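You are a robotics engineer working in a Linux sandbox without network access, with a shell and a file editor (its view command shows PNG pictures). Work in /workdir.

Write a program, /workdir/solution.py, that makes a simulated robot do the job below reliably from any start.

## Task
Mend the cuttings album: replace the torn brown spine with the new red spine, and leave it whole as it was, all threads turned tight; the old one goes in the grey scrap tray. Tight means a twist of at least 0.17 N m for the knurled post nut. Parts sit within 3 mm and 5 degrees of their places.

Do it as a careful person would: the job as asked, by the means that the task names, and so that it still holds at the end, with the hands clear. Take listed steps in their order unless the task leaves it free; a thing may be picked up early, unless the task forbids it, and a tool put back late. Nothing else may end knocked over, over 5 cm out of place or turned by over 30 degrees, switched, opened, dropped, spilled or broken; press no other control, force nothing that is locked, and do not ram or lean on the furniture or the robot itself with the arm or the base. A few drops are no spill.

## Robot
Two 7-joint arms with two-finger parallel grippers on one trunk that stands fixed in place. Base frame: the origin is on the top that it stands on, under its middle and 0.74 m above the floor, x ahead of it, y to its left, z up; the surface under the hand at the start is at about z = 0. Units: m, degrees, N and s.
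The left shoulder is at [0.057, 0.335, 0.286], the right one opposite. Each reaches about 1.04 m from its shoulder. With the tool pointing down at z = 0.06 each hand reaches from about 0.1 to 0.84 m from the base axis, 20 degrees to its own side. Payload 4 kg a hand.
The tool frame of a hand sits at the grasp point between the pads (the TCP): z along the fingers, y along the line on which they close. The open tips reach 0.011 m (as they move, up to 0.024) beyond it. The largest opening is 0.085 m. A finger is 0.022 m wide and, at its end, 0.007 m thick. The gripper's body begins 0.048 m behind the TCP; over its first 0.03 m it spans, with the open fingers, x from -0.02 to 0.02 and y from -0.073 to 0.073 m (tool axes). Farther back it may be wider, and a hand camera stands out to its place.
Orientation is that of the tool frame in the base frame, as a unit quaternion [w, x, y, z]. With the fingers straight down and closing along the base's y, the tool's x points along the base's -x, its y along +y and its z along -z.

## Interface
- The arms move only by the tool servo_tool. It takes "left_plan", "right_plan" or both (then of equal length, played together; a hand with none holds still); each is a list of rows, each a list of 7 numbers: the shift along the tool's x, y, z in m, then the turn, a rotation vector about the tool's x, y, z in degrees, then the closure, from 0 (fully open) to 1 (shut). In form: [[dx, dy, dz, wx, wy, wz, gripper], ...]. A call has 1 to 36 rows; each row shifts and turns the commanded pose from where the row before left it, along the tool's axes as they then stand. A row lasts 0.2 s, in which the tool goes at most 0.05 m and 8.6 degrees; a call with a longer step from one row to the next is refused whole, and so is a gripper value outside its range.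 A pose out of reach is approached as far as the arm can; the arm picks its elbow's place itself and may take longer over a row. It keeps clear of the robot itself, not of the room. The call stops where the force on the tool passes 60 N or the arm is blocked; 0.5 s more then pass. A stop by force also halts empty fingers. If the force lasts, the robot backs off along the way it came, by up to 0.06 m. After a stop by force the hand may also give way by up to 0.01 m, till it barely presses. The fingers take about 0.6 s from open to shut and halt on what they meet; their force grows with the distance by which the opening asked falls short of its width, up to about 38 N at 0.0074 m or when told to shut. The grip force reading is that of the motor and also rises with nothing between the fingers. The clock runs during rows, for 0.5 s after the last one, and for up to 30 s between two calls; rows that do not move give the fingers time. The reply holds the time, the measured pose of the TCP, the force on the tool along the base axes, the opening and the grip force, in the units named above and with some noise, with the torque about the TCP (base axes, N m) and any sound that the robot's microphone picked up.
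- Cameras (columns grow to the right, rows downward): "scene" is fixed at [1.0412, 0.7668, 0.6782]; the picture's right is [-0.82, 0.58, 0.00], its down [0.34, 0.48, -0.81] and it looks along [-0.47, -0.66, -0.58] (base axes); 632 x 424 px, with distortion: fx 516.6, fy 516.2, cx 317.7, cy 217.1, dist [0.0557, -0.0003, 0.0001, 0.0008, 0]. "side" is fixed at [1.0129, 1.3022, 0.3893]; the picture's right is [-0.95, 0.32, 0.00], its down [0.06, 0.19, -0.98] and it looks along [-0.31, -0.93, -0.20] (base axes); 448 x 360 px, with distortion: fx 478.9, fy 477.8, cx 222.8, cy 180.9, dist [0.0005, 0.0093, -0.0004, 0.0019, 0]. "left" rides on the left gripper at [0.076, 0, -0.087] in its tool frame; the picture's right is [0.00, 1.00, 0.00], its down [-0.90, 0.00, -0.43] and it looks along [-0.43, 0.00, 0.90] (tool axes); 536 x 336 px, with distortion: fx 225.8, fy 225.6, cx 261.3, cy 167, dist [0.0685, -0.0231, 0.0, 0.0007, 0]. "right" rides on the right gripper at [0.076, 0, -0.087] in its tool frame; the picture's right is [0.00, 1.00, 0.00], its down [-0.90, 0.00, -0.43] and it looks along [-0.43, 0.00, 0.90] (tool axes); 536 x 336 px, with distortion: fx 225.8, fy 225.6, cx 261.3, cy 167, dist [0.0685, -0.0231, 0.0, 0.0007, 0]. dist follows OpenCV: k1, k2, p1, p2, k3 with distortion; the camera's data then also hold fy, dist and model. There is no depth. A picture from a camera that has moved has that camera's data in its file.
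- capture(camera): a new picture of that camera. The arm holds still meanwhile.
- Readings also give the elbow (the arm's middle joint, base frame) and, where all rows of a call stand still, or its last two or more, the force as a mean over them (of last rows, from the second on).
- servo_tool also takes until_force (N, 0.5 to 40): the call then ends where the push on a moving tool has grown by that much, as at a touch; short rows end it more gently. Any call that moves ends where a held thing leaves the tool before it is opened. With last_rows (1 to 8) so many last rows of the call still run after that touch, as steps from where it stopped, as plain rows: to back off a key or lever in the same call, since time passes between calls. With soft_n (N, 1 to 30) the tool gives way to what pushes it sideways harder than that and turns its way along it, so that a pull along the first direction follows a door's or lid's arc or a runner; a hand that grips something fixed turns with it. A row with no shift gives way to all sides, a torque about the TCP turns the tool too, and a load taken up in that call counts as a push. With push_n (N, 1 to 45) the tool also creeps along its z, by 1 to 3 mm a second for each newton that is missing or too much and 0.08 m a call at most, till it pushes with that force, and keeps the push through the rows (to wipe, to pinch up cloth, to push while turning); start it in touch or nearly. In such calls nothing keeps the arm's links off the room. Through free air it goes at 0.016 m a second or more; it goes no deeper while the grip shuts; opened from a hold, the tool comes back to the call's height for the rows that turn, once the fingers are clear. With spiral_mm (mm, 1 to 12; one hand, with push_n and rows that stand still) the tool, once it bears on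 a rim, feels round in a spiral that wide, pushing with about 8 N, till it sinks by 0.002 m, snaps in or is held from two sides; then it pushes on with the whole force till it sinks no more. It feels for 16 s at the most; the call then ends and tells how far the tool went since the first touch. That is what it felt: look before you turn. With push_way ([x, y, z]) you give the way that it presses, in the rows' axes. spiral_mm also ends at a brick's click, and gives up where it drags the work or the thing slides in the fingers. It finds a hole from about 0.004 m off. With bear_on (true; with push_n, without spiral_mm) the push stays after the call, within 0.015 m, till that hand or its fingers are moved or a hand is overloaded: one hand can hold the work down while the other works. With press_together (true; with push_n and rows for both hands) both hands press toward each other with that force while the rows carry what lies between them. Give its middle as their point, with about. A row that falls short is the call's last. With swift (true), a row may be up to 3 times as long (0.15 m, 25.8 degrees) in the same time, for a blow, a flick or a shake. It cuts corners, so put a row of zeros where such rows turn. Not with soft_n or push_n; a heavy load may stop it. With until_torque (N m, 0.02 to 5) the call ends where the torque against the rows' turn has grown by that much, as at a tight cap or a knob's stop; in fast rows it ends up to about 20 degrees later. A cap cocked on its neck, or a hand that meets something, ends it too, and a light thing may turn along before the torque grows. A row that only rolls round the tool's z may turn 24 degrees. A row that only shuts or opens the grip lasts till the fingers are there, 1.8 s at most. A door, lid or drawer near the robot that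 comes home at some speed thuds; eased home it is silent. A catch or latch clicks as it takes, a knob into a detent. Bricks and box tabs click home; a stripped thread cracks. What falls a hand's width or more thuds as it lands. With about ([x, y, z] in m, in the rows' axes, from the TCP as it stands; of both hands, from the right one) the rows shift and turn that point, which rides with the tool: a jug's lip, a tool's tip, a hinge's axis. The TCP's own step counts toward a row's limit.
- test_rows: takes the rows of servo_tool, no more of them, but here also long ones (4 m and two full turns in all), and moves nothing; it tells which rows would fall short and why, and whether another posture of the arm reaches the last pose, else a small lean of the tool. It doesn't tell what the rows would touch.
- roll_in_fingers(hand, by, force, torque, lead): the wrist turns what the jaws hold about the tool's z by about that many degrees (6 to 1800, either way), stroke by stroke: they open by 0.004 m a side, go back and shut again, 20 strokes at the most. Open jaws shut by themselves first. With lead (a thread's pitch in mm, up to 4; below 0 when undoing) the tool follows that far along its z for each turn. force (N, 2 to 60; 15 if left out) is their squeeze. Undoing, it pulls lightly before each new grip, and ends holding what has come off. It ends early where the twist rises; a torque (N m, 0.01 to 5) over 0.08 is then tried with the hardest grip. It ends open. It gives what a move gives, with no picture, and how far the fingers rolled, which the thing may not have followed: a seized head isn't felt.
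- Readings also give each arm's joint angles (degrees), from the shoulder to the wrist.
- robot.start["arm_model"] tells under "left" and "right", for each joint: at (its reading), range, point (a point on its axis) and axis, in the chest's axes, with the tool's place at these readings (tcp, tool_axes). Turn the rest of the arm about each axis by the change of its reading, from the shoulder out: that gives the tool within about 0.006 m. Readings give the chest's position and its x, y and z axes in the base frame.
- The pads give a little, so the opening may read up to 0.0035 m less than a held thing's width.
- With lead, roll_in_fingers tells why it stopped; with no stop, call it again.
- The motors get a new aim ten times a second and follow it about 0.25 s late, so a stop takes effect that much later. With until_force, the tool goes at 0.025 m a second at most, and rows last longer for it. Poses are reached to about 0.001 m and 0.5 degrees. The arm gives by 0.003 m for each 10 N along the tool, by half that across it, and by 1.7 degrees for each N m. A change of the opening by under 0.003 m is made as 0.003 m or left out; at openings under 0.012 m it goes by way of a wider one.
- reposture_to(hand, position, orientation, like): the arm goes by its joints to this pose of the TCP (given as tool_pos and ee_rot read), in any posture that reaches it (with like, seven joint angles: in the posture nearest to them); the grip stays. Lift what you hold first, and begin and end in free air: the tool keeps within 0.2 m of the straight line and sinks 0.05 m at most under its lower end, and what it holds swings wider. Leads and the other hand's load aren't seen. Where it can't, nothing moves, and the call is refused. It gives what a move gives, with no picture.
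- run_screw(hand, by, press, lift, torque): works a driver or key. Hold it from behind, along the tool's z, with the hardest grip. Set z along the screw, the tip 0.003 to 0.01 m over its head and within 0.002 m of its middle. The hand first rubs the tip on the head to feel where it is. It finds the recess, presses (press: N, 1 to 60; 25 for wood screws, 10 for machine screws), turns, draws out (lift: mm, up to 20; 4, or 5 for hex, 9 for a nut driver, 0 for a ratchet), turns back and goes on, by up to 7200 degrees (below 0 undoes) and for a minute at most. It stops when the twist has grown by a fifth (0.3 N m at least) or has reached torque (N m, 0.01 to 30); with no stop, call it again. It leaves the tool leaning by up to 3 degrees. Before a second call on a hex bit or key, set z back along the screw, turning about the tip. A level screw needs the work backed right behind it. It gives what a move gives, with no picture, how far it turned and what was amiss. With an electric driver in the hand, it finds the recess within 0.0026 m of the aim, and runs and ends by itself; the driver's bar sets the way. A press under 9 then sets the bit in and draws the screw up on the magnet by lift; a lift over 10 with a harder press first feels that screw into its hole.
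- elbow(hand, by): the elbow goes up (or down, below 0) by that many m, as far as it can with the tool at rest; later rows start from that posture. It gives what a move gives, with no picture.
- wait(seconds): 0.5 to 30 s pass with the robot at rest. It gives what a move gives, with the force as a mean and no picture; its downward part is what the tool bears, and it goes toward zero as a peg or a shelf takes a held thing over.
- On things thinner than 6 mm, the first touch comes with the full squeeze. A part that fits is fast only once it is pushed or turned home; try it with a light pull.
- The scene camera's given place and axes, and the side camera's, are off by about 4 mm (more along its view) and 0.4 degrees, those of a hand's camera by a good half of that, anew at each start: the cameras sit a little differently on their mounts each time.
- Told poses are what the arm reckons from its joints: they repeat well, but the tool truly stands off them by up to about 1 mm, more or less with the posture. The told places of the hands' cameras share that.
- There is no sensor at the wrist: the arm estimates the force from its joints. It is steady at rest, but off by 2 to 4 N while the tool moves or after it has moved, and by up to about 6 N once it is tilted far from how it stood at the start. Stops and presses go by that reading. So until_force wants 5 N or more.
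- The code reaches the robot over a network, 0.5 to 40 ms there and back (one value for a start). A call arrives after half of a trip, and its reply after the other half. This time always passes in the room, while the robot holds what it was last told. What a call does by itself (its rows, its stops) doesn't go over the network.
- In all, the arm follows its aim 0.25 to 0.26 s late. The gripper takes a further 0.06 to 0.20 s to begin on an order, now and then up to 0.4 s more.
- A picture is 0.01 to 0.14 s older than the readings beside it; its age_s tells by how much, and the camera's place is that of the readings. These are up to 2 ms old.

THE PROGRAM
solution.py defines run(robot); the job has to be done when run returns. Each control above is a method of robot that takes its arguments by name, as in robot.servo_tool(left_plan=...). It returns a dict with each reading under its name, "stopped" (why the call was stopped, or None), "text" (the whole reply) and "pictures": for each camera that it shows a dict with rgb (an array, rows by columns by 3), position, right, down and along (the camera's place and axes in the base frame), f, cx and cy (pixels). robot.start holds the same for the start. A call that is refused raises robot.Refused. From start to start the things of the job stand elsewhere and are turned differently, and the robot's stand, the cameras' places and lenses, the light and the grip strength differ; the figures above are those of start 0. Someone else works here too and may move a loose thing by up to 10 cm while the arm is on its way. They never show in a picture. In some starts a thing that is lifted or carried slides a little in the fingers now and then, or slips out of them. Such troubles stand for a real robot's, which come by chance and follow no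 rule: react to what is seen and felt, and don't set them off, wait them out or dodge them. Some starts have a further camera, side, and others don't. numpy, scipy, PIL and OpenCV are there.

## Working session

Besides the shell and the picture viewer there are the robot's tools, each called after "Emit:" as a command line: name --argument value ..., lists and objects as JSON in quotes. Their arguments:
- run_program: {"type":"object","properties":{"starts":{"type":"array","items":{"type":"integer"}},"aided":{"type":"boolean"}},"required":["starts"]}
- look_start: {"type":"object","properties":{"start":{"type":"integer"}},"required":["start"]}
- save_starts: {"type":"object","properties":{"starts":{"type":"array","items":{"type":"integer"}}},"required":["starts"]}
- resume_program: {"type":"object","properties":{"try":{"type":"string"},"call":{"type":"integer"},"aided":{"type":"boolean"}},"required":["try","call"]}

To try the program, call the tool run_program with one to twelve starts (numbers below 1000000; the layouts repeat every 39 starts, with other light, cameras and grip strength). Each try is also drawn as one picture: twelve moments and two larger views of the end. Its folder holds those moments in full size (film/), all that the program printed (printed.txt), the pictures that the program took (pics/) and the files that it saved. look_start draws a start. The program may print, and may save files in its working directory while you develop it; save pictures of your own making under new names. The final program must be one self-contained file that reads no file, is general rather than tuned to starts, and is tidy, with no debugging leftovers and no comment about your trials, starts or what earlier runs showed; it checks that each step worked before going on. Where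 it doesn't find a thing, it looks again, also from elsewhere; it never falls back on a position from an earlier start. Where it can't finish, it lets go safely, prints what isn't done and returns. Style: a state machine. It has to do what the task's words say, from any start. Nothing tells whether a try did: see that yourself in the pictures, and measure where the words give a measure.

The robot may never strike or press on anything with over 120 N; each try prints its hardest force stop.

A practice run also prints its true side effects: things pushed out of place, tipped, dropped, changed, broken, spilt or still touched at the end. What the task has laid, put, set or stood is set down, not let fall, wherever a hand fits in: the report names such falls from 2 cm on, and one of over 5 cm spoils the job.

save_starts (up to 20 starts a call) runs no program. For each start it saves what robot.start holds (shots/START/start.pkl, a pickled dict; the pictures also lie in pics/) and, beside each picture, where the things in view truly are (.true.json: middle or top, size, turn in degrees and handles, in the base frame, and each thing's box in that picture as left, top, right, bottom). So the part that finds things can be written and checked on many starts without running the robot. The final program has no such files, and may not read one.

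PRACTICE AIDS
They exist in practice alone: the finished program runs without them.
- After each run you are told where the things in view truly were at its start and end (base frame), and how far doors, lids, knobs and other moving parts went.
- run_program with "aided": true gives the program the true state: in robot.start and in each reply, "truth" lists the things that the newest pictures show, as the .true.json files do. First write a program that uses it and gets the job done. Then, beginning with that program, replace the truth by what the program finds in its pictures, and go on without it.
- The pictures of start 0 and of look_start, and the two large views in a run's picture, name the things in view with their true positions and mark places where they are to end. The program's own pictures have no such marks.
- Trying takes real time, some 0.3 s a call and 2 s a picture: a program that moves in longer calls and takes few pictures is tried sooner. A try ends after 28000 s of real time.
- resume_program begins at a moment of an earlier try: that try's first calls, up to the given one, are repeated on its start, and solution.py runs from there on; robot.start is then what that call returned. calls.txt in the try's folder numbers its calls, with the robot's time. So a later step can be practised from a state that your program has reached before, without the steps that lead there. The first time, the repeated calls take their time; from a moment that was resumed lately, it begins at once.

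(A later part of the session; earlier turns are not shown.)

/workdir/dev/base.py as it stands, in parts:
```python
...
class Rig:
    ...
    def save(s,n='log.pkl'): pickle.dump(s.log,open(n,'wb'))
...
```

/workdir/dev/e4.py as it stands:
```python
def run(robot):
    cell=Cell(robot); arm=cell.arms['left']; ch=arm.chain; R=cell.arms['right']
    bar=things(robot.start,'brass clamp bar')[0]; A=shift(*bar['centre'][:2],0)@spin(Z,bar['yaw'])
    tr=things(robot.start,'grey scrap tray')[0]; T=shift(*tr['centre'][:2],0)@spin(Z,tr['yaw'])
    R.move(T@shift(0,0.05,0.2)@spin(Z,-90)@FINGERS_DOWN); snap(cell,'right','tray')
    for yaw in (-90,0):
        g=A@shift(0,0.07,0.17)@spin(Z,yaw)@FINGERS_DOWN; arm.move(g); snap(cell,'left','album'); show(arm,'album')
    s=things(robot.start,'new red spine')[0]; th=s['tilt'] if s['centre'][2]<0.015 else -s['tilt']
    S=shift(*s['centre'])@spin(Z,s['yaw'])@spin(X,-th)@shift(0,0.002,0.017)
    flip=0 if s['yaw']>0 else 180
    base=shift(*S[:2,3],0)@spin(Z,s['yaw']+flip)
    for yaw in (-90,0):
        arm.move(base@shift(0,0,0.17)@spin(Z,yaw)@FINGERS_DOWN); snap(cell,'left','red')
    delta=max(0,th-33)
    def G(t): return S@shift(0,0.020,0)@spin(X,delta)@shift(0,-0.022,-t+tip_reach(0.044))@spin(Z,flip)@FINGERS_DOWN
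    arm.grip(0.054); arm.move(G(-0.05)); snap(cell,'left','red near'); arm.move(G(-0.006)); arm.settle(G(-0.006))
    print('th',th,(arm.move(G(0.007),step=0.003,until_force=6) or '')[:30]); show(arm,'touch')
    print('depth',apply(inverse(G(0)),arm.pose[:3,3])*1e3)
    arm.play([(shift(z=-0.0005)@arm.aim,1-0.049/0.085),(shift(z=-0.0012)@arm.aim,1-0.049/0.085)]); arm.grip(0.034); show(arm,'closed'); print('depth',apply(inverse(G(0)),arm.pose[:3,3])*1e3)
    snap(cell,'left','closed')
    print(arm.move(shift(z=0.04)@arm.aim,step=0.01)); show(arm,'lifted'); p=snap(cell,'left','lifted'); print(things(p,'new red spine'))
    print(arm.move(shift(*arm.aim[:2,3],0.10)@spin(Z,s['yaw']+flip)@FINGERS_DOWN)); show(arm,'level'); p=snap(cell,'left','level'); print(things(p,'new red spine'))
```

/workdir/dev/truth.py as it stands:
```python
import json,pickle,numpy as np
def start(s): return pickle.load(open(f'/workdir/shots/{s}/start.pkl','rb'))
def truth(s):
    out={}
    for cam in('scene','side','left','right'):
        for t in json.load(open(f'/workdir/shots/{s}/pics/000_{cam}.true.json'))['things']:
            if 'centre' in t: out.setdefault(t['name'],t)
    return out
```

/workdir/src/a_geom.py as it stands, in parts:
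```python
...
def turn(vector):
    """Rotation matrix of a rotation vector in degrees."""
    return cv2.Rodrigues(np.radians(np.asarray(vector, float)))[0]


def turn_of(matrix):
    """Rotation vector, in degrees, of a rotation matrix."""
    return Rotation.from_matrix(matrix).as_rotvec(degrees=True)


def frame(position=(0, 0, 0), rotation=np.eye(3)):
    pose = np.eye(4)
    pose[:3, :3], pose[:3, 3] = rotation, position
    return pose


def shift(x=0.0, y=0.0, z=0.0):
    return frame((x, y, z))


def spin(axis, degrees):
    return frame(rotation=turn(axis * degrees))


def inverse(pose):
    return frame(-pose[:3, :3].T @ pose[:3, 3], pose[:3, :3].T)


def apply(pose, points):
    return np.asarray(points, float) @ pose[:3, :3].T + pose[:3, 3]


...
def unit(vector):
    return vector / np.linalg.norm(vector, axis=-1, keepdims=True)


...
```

```bash
cd /workdir; cat > src/c_view.py <<'E'
# ---------------------------------------------------------------- pictures

class View:
    """One picture with its camera; mount is the correction to the camera's told place."""

    def __init__(self, picture, mount=None):
        self.rgb = np.asarray(picture["rgb"], np.float32)
        axes = np.c_[picture["right"], picture["down"], picture["along"]]
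        self.told = frame(picture["position"], turn(turn_of(axes)))
        self.mount = np.eye(4) if mount is None else mount
        self.focal = np.array([picture["f"], picture.get("fy", picture["f"])])
        self.centre = np.array([picture["cx"], picture["cy"]])
        self.dist = np.asarray(picture.get("dist", np.zeros(5)), float)
        self.size = np.array(self.rgb.shape[1::-1])
        self.hidden = np.zeros(self.rgb.shape[:2], bool)

    @property
    def pose(self):
        return self.told @ self.mount

    def project(self, points, pose=None):
        """Pixels of base-frame points; those behind or far beside the camera land outside."""
        local = apply(inverse(self.pose if pose is None else pose), points)
        depth = np.maximum(local[..., 2], 1e-3)
        x, y = local[..., 0] / depth, local[..., 1] / depth
        r2 = np.minimum(x * x + y * y, 2.5)
        k1, k2, p1, p2, k3 = self.dist
        scale = 1 + r2 * (k1 + r2 * (k2 + r2 * k3))
        bent = np.stack([x * scale + 2 * p1 * x * y + p2 * (r2 + 2 * x * x),
                         y * scale + 2 * p2 * x * y + p1 * (r2 + 2 * y * y)], -1)
        return np.where(local[..., 2:] > 0.01, bent * self.focal + self.centre, -1e4)

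    def shows(self, pixels, border=2):
        inside = np.all((pixels >= border) & (pixels <= self.size - 1 - border), -1)
        column, row = np.moveaxis(np.clip(pixels, 0, self.size - 1).round().astype(int), -1, 0)
        return inside & ~self.hidden[row, column]

    def sample(self, pixels, image=None):
        grid = np.clip(pixels, -10, 2000).astype(np.float32)
        return cv2.remap(self.rgb if image is None else image, grid[..., 0], grid[..., 1],
                         cv2.INTER_LINEAR, borderMode=cv2.BORDER_REPLICATE)


E
cat > dev/lib.py <<'E'
import glob,pickle,sys,os
for f in sorted(glob.glob('/workdir/src/*.py')): exec(compile(open(f).read(),f,'exec'))
sys.path.insert(0,'/workdir/dev')
from truth import *
from PIL import Image,ImageDraw
np.set_printoptions(precision=4,suppress=True,linewidth=170)
def log(run): return pickle.load(open(glob.glob(f'/workdir/runs/{run}*/log.pkl')[0],'rb'))
def ortho(v,F,xr,yr,res):
    xs=np.arange(xr[0],xr[1],res); ys=np.arange(yr[1],yr[0],-res)
    P=np.stack([*np.meshgrid(xs,ys),np.zeros((len(ys),len(xs)))],-1)
    return v.sample(v.project(apply(F,P))).clip(0,255).astype(np.uint8)
def ruler(im,xr,yr,res,step=0.01):
    im=Image.fromarray(im); d=ImageDraw.Draw(im)
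    for x in np.arange(np.ceil(xr[0]/step)*step,xr[1],step):
        u=(x-xr[0])/res; d.line([(u,0),(u,8)],fill='cyan'); d.text((u+2,8),'%d'%round(x*1e3),fill='cyan')
    for y in np.arange(np.ceil(yr[0]/step)*step,yr[1],step):
        u=(yr[1]-y)/res; d.line([(0,u),(8,u)],fill='cyan'); d.text((10,u-5),'%d'%round(y*1e3),fill='cyan')
    return im
def stack(ims,out,vertical=True):
    ims=[i if isinstance(i,Image.Image) else Image.fromarray(i) for i in ims]
    W=max(i.width for i in ims) if vertical else sum(i.width for i in ims); H=sum(i.height for i in ims) if vertical else max(i.height for i in ims)
    M=Image.new('RGB',(W,H)); o=0
    for i in ims: M.paste(i,(0,o) if vertical else (o,0)); o+=i.height if vertical else i.width
    M.save(out)
E
python3 - <<'E'
exec(open('/workdir/dev/lib.py').read())
L=log('003'); A=shift(0.597,0.05,0.032)@spin(Z,127)
xr,yr=(-.135,.135),(-.035,.165)
a=ruler(ortho(View(L[0]),A,xr,yr,0.00025),xr,yr,0.00025)
S=shift(0.515,0.344,0.026)@spin(Z,105)@shift(0,0.002,0.017)
yr=(-.04,.04)
b=ruler(ortho(View(L[5]),S,xr,yr,0.00025),xr,yr,0.00025)
M=log('006_start2'); print([(i,p['tag']) for i,p in enumerate(M)])
S=shift(0.594, 0.467, 0.004)@spin(Z,-89)@spin(X,-33)@shift(0,0.002,0.017)
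c=ruler(ortho(View(M[3]),S@shift(0,-0.024,-0.017)@spin(X,90),xr,(-.025,.025),0.00025),xr,(-.025,.025),0.00025)
stack([a,b,c],'/workdir/tmp/a.png')
T=shift(0.506, -0.212, 0.03)@spin(Z,82); xr,yr=(-.17,.17),(-.07,.07)
stack([ruler(ortho(View(M[0]),T,xr,yr,0.0004),xr,yr,0.0004,0.02),M[0]['rgb']],'/workdir/tmp/b.png')
E
```

```text
[(0, 'tray'), (1, 'album'), (2, 'album'), (3, 'red'), (4, 'red'), (5, 'red near'), (6, 'closed'), (7, 'lifted'), (8, 'level')]
```

View /workdir/tmp/a.png

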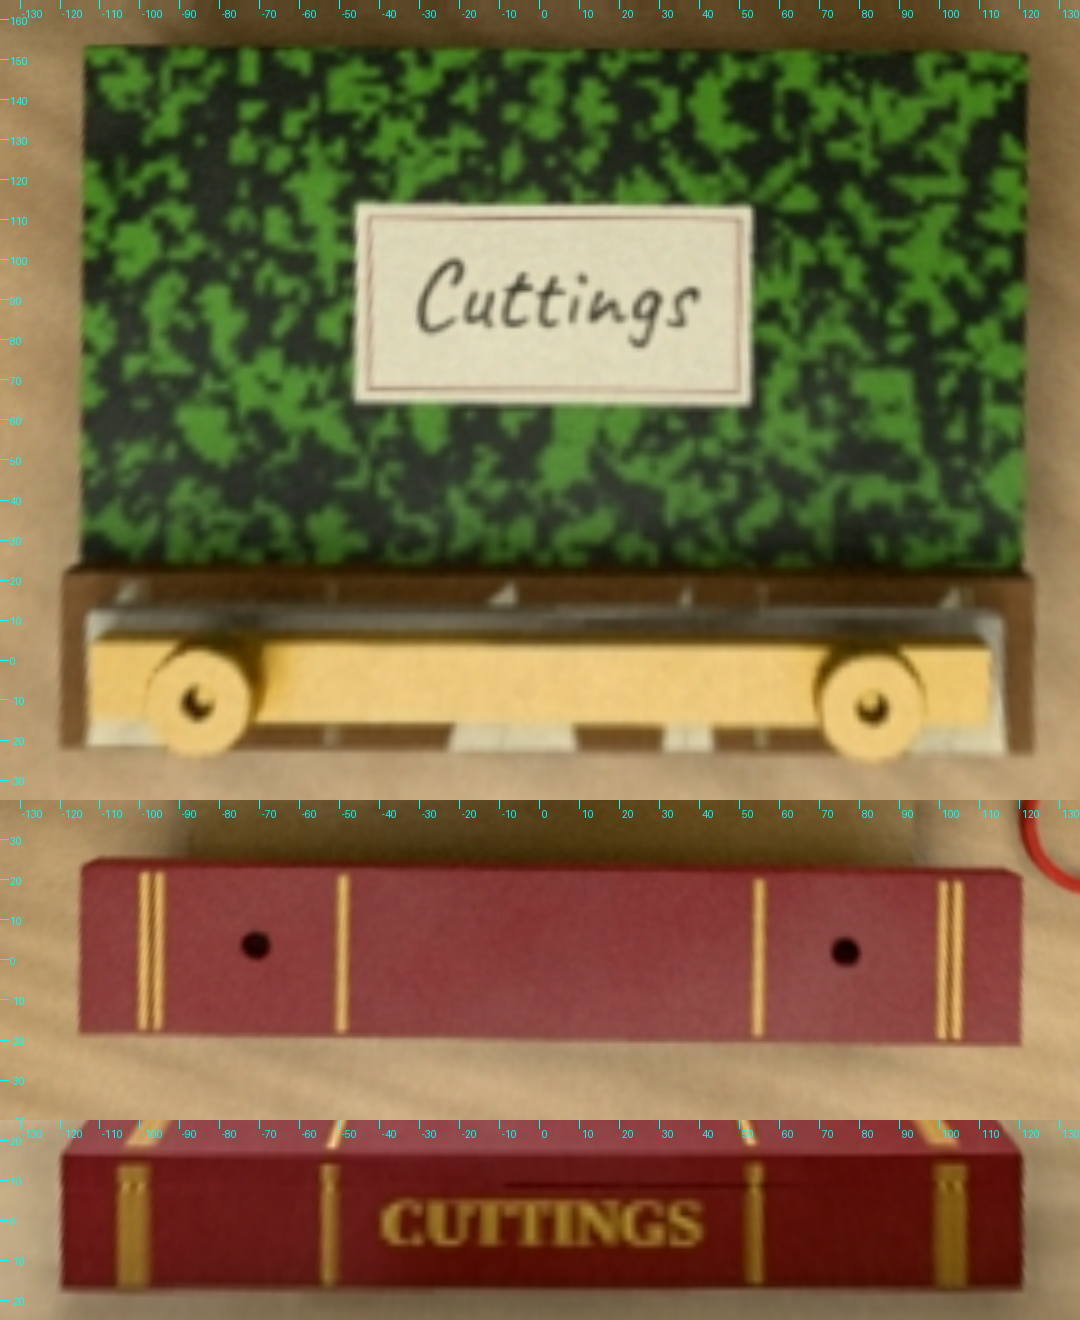

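View /workdir/tmp/b.png

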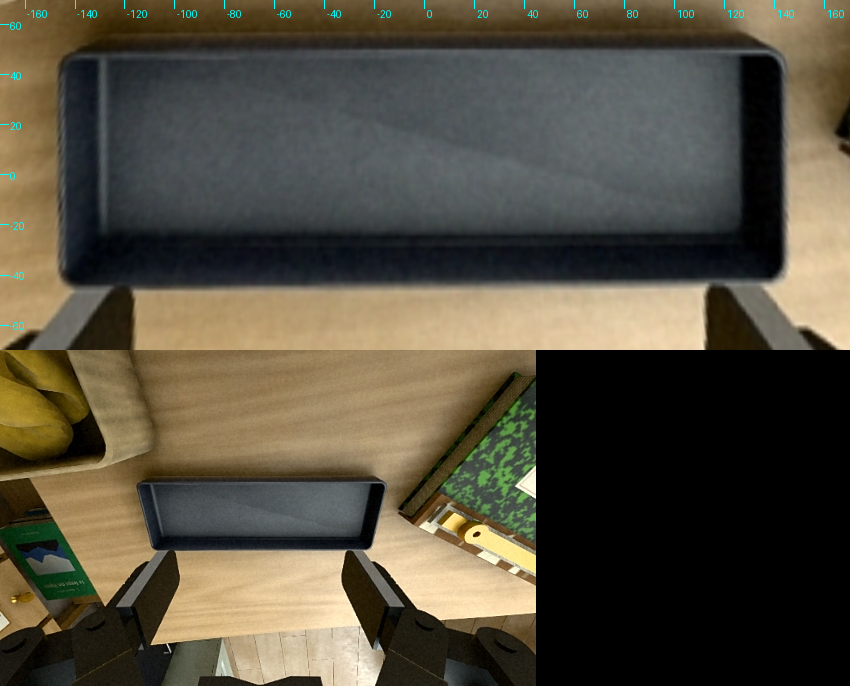

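```bash
cd /workdir; cat >> dev/lib.py <<'E'
def true_album(t):
    b=t['brass clamp bar']; k=t['green album block']
    p=(np.array(b['centre'])+apply(shift(*k['centre'])@spin(Z,k['yaw']),[0,-0.066,0]))/2
    return shift(*p[:2],0)@spin(Z,k['yaw'])
def true_red(s):
    th=s['tilt'] if s['centre'][2]<0.015 else -s['tilt']
    return shift(*s['centre'])@spin(Z,s['yaw'])@spin(X,-th)@shift(0,0.002,0.017)
def true_flat(t,z=0): return shift(*t['centre'][:2],z)@spin(Z,t['yaw'])
E
python3 - <<'E'
exec(open('/workdir/dev/lib.py').read())
rng=np.random.default_rng(0)
def patch(x,y,z,n=60): return np.c_[rng.uniform(*x,n),rng.uniform(*y,n),np.full(n,z)]
D={}
def add(v,name,F,P,keep=None):
    px=v.project(apply(F,P)); ok=v.shows(px)
    if ok.sum()<len(P)*.7: return
    c=v.sample(px[ok][None])[0]
    if name=='green': c=c[np.argsort(c[:,1])[-8:]]
    if name=='black': c=c[np.argsort(c[:,1])[:8]]
    c=np.median(c,0)
    if c.sum()>60 or name in('black','tray'): D.setdefault(name,[]).append(c)
views=[]
for s in range(39):
    st=start(s); t=truth(s)
    views+=[(View(p),t) for c,p in st['pictures'].items() if c!='side']
for s in (0,2,3,4,14,23): views+=[(View(p),truth(s)) for p in log(f'006_start{s}')[:5]]
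for v,t in views:
    A=true_album(t)
    add(v,'green',A,patch((-.11,-.06),(.035,.14),.032));add(v,'black',A,patch((-.11,-.06),(.035,.14),.032))
    add(v,'label',A,patch((-.04,.04),(.07,.105),.032)); add(v,'brass',A,patch((-.05,.05),(-.002,.002),.054))
    S=true_red(t['new red spine'])
    if S[:3,2]@unit(v.pose[:3,3]-S[:3,3])>0.4: add(v,'red',S,patch((-.04,.04),(-.01,.008),0))
    add(v,'tray',true_flat(t['grey scrap tray']),patch((-.1,.1),(-.02,.02),.02))
    add(v,'wood',A,patch((.14,.16),(.05,.14),0))
    if (v.pose[:3,3]-A[:3,3])@A[:3,1]<-0.2: add(v,'brown',A@shift(0,-.024,.023)@spin(X,90),patch((.05,.1),(-.008,.008),0))
W=800; im=Image.new('RGB',(2*W,W),'white'); d=ImageDraw.Draw(im)
col=dict(green='green',black='black',label='magenta',brass='orange',red='red',tray='blue',wood='tan',brown='brown')
for g in np.arange(-.4,.7,.1):
    u=(g+.4)/1.1*W; d.line([(u,0),(u,W)],fill='#ddd'); d.text((u,0),'%.1f'%g,fill='black')
for g in np.arange(-.2,.6,.1):
    u=W-(g+.2)/.8*W; d.line([(0,u),(2*W,u)],fill='#ddd'); d.text((0,u-10),'%.1f'%g,fill='black')
for k,C in D.items():
    C=np.array(C); s=C.sum(1)+30; a=(C[:,0]-C[:,1])/s; b=(C[:,1]-C[:,2])/s
    for x,y,l in zip(a,b,C[:,0]):
        u,w=(x+.4)/1.1*W,W-(y+.2)/.8*W; d.ellipse([u-2,w-2,u+2,w+2],fill=col[k]); u=W+l*3; d.ellipse([u-2,w-2,u+2,w+2],fill=col[k])
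im.save('tmp/a.png')
E
```

```text
(no output)
```

View /workdir/tmp/a.png

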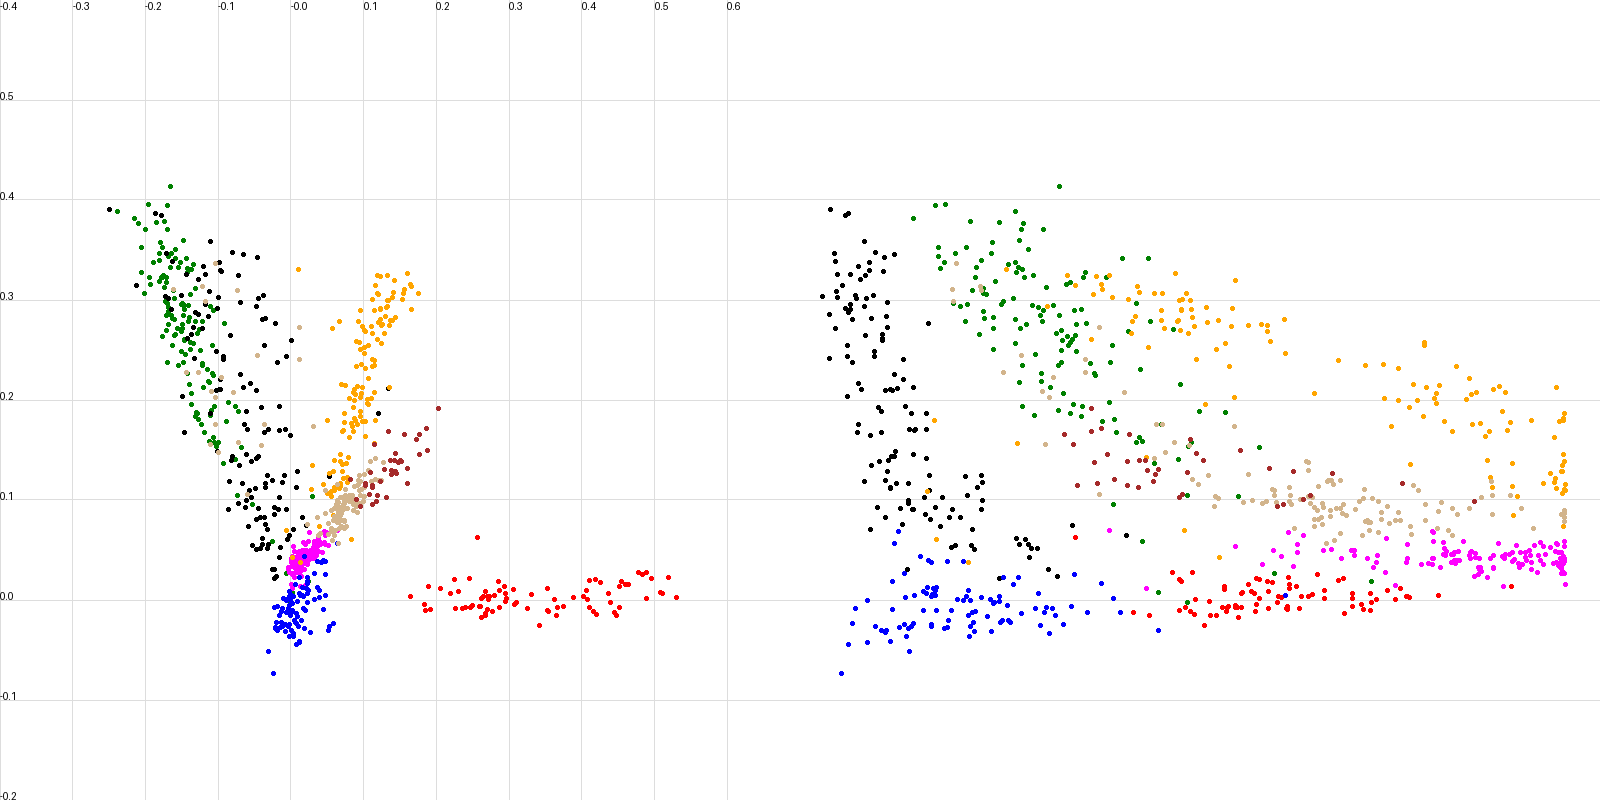

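```bash
cd /workdir && ls . src dev tmp runs shots | head -150 && cat src/a_geom.py src/b_arm.py src/c_view.py
```

```text
.:
dev
pics
runs
shots
solution.py
src
start0
tmp

dev:
base.py
dbg.py
e1.py
e2.py
e3.py
e4.py
kin.py
lib.py
truth.py

runs:
003_start1
004_start6
005_start6
006_start0
006_start14
006_start2
006_start23
006_start3
006_start4

shots:
0
1
10
11
12
13
14
15
16
17
18
19
2
20
21
22
23
24
25
26
27
28
29
3
30
31
32
33
34
35
36
37
38
4
5
6
7
8
9

src:
a_geom.py
b_arm.py
c_view.py

tmp:
a.png
b.png
c.png
grid.py
lg.py
m0.png
m1.png
mont.py
mont2.py
up.py
"""Mend the cuttings album: swap the torn brown spine for the new red one."""
import itertools

import cv2
import numpy as np
from scipy.spatial.transform import Rotation

X, Y, Z = np.eye(3)


# ---------------------------------------------------------------- geometry

def turn(vector):
    """Rotation matrix of a rotation vector in degrees."""
    return cv2.Rodrigues(np.radians(np.asarray(vector, float)))[0]


def turn_of(matrix):
    """Rotation vector, in degrees, of a rotation matrix."""
    return Rotation.from_matrix(matrix).as_rotvec(degrees=True)


def frame(position=(0, 0, 0), rotation=np.eye(3)):
    pose = np.eye(4)
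    pose[:3, :3], pose[:3, 3] = rotation, position
    return pose


def shift(x=0.0, y=0.0, z=0.0):
    return frame((x, y, z))


def spin(axis, degrees):
    return frame(rotation=turn(axis * degrees))


def inverse(pose):
    return frame(-pose[:3, :3].T @ pose[:3, 3], pose[:3, :3].T)


def apply(pose, points):
    return np.asarray(points, float) @ pose[:3, :3].T + pose[:3, 3]


def heading(pose):
    return np.degrees(np.arctan2(pose[1, 0], pose[0, 0]))


def tilt(pose):
    return np.degrees(np.arccos(np.clip(pose[2, 2], -1, 1)))


def wrap(degrees):
    return (degrees + 180.0) % 360.0 - 180.0


def gap(a, b):
    """Distance in m and angle in degrees between two poses."""
    return np.linalg.norm(a[:3, 3] - b[:3, 3]), np.linalg.norm(turn_of(a[:3, :3].T @ b[:3, :3]))


def at_height(pose, z):
    return shift(z=z - pose[2, 3]) @ pose


def unit(vector):
    return vector / np.linalg.norm(vector, axis=-1, keepdims=True)


class Trouble(Exception):
    """A step did not go as planned."""


# ---------------------------------------------------------------- arms

FULL_OPENING = 0.085
FINGERS_DOWN = frame(rotation=np.diag([-1.0, 1.0, -1.0]))
ELBOW_OUT = 12.0


def tip_reach(opening):
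    """How far the finger tips stand beyond the TCP at this opening."""
    return float(np.interp(opening, [0, .015, .025, .033, .044, .055, .07, .085],
                           [.0243, .0245, .0241, .0234, .0222, .0203, .0165, .0111]))


class Chain:
    """Kinematics of one arm."""

    def __init__(self, start, side):
        model = start["arm_model"][side]
        chest = frame(start["chest position"], np.array(start["chest axes"]).T)
        self.zero, self.limits = np.array(model["at"]), np.array(model["range"])
        self.points = apply(chest, model["point"])
        self.axes = unit(np.array(model["axis"]) @ chest[:3, :3].T)
        self.tool = chest @ frame(model["tcp"], turn(turn_of(np.array(model["tool_axes"]).T)))
        self.outward = 1.0 if side == "left" else -1.0
        self.shoulder = np.r_[self.points[0, :2], self.points[1, 2]]

    def forward(self, joints):
        pose, points, axes = np.eye(4), [], []
        for point, axis, angle in zip(self.points, self.axes, joints - self.zero):
            points.append(apply(pose, point))
            axes.append(pose[:3, :3] @ axis)
            rotation = turn(axis * angle)
            pose = pose @ frame(point - rotation @ point, rotation)
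        return pose @ self.tool, np.array(points), np.array(axes)

    def swivel(self, points):
        """Outward lean of the elbow about the line from shoulder to wrist, in degrees."""
        line = unit(points[5] - self.shoulder)
        side = unit(np.cross(Z, line))
        arm = points[3] - self.shoulder
        return np.degrees(np.arctan2(self.outward * (arm @ side), arm @ np.cross(line, side)))

    def step(self, joints, goal, swivel=None):
        """One least-motion step towards a pose; returns the joints and the error before it."""
        pose, points, axes = self.forward(joints)
        error = np.r_[goal[:3, 3] - pose[:3, 3], np.radians(turn_of(goal[:3, :3] @ pose[:3, :3].T))]
        rows = np.c_[np.cross(axes, pose[:3, 3] - points), axes].T
        if swivel is not None:
            line = unit(points[5] - self.shoulder)
            across = np.cross(points[3] - self.shoulder, line)
            moves = np.cross(axes, points[3] - points) * (np.arange(7) < 3)[:, None]
            rows = np.r_[rows, [self.outward * moves @ unit(across)]]
            error = np.r_[error, np.radians(swivel - self.swivel(points)) * np.linalg.norm(across)]
        change = np.degrees(rows.T @ np.linalg.solve(rows @ rows.T + 1e-5 * np.eye(len(rows)), error))
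        return joints + change * min(1.0, 25.0 / (np.abs(change).max() + 1e-9)), np.linalg.norm(error[:6])

    def stretch(self, pose):
        """Distance from the shoulder to the wrist with the tool at this pose."""
        return np.linalg.norm(apply(pose, [0, 0, -0.3095]) - self.shoulder)

    def margin(self, joints):
        return np.min(np.r_[joints - self.limits[:, 0], self.limits[:, 1] - joints])

    def solve(self, pose, swivel=ELBOW_OUT):
        """Elbow-up joints for a pose, or None where it is out of reach."""
        if not 0.255 < self.stretch(pose) < 0.726:
            return None
        way = apply(pose, [0, 0, -0.3095]) - self.shoulder
        joints = np.array([np.degrees(np.arctan2(way[1], way[0])) * self.axes[0, 2], 40, 0, 80, 0, 60, 0.0])
        reached = self.forward(joints)[0]
        about = reached[:3, :3].T @ pose[:3, :3]
        joints[6] = np.degrees(np.arctan2(about[1, 0], about[0, 0])) * np.sign(self.axes[6] @ self.tool[:3, 2])
        for count in range(40):
            joints, error = self.step(joints, pose, swivel)
            if error < 2e-4 and count > 5:
                return wrap(joints)
        return None

    def follow(self, joints, poses):
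        """Joints after a path of poses, and the least distance to a joint limit on it."""
        least = 360.0
        for pose in poses:
            for _ in range(2):
                joints, _ = self.step(joints, pose)
            least = min(least, self.margin(joints))
        return joints, least


def path_between(a, b, step, degrees, extra_turns=0):
    """Poses on the straight way from a to b, rolling the short way plus whole extra turns."""
    change = a[:3, :3].T @ b[:3, :3]
    bend = np.cross(Z, change[:, 2])
    bend = bend / (np.linalg.norm(bend) + 1e-12) * np.degrees(np.arccos(np.clip(change[2, 2], -1, 1)))
    roll = heading(turn(bend).T @ change) + 360.0 * extra_turns
    way = b[:3, 3] - a[:3, 3]
    count = int(max(1, np.ceil(np.linalg.norm(way) / step), np.ceil(np.hypot(roll, np.linalg.norm(bend)) / degrees)))
    return [frame(a[:3, 3] + way * t, a[:3, :3] @ turn(bend * t) @ turn(Z * roll * t))
            for t in np.arange(1, count + 1) / count]


class Arm:
    """One arm, moved by absolute poses of its tool."""

    def __init__(self, cell, side):
        self.cell, self.side = cell, side
        self.chain = Chain(cell.robot.start, side)
        self.aim = self.pose
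        self.closure = float(np.clip(1 - self.opening / FULL_OPENING, 0, 1))

    def reading(self, name):
        return self.cell.readings[f"{self.side}_{name}"]

    @property
    def pose(self):
        w, x, y, z = self.reading("ee_rot")
        return frame(self.reading("tool_pos"), Rotation.from_quat([x, y, z, w]).as_matrix())

    @property
    def joints(self):
        return np.array(self.reading("joint angles"), float)

    @property
    def opening(self):
        return self.reading("grip_width")

    @property
    def force(self):
        return np.array(self.reading("contact_force"), float)

    def call(self, name, **arguments):
        reply = self.cell.call(name, hand=self.side, **arguments)
        self.aim = self.pose
        return reply

    def play(self, steps, **options):
        """Run through (pose, closure) steps; returns why the arm stopped early, or None."""
        for first in range(0, len(steps), 36):
            rows = []
            for pose, closure in steps[first:first + 36]:
                change = inverse(self.aim) @ pose
                rows.append(np.round([*change[:3, 3], *turn_of(change[:3, :3]), closure], 7).tolist())
                self.aim, self.closure = pose, closure
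            stopped = self.cell.call("servo_tool", **{f"{self.side}_plan": rows}, **options)["stopped"]
            if stopped or gap(self.aim, self.pose)[0] > 0.015:
                self.aim = self.pose
                return stopped or "the pose was not reached"
        return None

    def route(self, goals, step=0.045, degrees=8.0):
        """Poses through the goals, each turn taken the way round that the joints allow."""
        poses, pose, joints = [], self.aim, self.joints
        for goal in goals:
            ways = []
            for extra in (0, -1, 1):
                leg = path_between(pose, goal, step, degrees, extra)
                end, least = self.chain.follow(joints, leg[::max(1, len(leg) // 24)] + [goal])
                ways.append((least, leg, end))
                if least > min(4.0, self.chain.margin(joints) - 1.0):
                    break
            _, leg, joints = max(ways, key=lambda way: way[0])
            poses, pose = poses + leg, goal
        return poses

    def move(self, *goals, step=0.045, degrees=8.0, **options):
        return self.play([(pose, self.closure) for pose in self.route(goals, step, degrees)], **options)

    def settle(self, goal, tolerance=0.0004, tries=3):
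        """Creep up to a pose until the readings agree with it."""
        for _ in range(tries):
            miss = goal[:3, 3] - self.pose[:3, 3]
            if np.linalg.norm(miss[:2]) < tolerance and abs(miss[2]) < 2 * tolerance:
                return
            self.move(shift(*np.clip(0.7 * miss, -0.002, 0.002)) @ self.aim)

    def grip(self, opening):
        self.play([(self.aim, float(np.clip(1 - opening / FULL_OPENING, 0, 1)))])

    def reposture(self, pose, joints):
        x, y, z, w = Rotation.from_matrix(pose[:3, :3]).as_quat()
        self.call("reposture_to", position=pose[:3, 3].tolist(), orientation=[w, x, y, z], like=joints.tolist())
        self.aim = pose


class Cell:
    """The robot with its latest readings."""

    def __init__(self, robot):
        self.robot, self.readings = robot, dict(robot.start)
        self.arms = {side: Arm(self, side) for side in ("left", "right")}

    def call(self, name, **arguments):
        reply = getattr(self.robot, name)(**arguments)
        self.readings.update({key: value for key, value in reply.items() if key.startswith(("left_", "right_", "clock"))})
        return reply


# ---------------------------------------------------------------- pictures

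class View:
    """One picture with its camera; mount is the correction to the camera's told place."""

    def __init__(self, picture, mount=None):
        self.rgb = np.asarray(picture["rgb"], np.float32)
        axes = np.c_[picture["right"], picture["down"], picture["along"]]
        self.told = frame(picture["position"], turn(turn_of(axes)))
        self.mount = np.eye(4) if mount is None else mount
        self.focal = np.array([picture["f"], picture.get("fy", picture["f"])])
        self.centre = np.array([picture["cx"], picture["cy"]])
        self.dist = np.asarray(picture.get("dist", np.zeros(5)), float)
        self.size = np.array(self.rgb.shape[1::-1])
        self.hidden = np.zeros(self.rgb.shape[:2], bool)

    @property
    def pose(self):
        return self.told @ self.mount

    def project(self, points, pose=None):
        """Pixels of base-frame points; those behind or far beside the camera land outside."""
        local = apply(inverse(self.pose if pose is None else pose), points)
        depth = np.maximum(local[..., 2], 1e-3)
        x, y = local[..., 0] / depth, local[..., 1] / depth
        r2 = np.minimum(x * x + y * y, 2.5)
        k1, k2, p1, p2, k3 = self.dist
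        scale = 1 + r2 * (k1 + r2 * (k2 + r2 * k3))
        bent = np.stack([x * scale + 2 * p1 * x * y + p2 * (r2 + 2 * x * x),
                         y * scale + 2 * p2 * x * y + p1 * (r2 + 2 * y * y)], -1)
        return np.where(local[..., 2:] > 0.01, bent * self.focal + self.centre, -1e4)

    def shows(self, pixels, border=2):
        inside = np.all((pixels >= border) & (pixels <= self.size - 1 - border), -1)
        column, row = np.moveaxis(np.clip(pixels, 0, self.size - 1).round().astype(int), -1, 0)
        return inside & ~self.hidden[row, column]

    def sample(self, pixels, image=None):
        grid = np.clip(pixels, -10, 2000).astype(np.float32)
        return cv2.remap(self.rgb if image is None else image, grid[..., 0], grid[..., 1],
                         cv2.INTER_LINEAR, borderMode=cv2.BORDER_REPLICATE)
```

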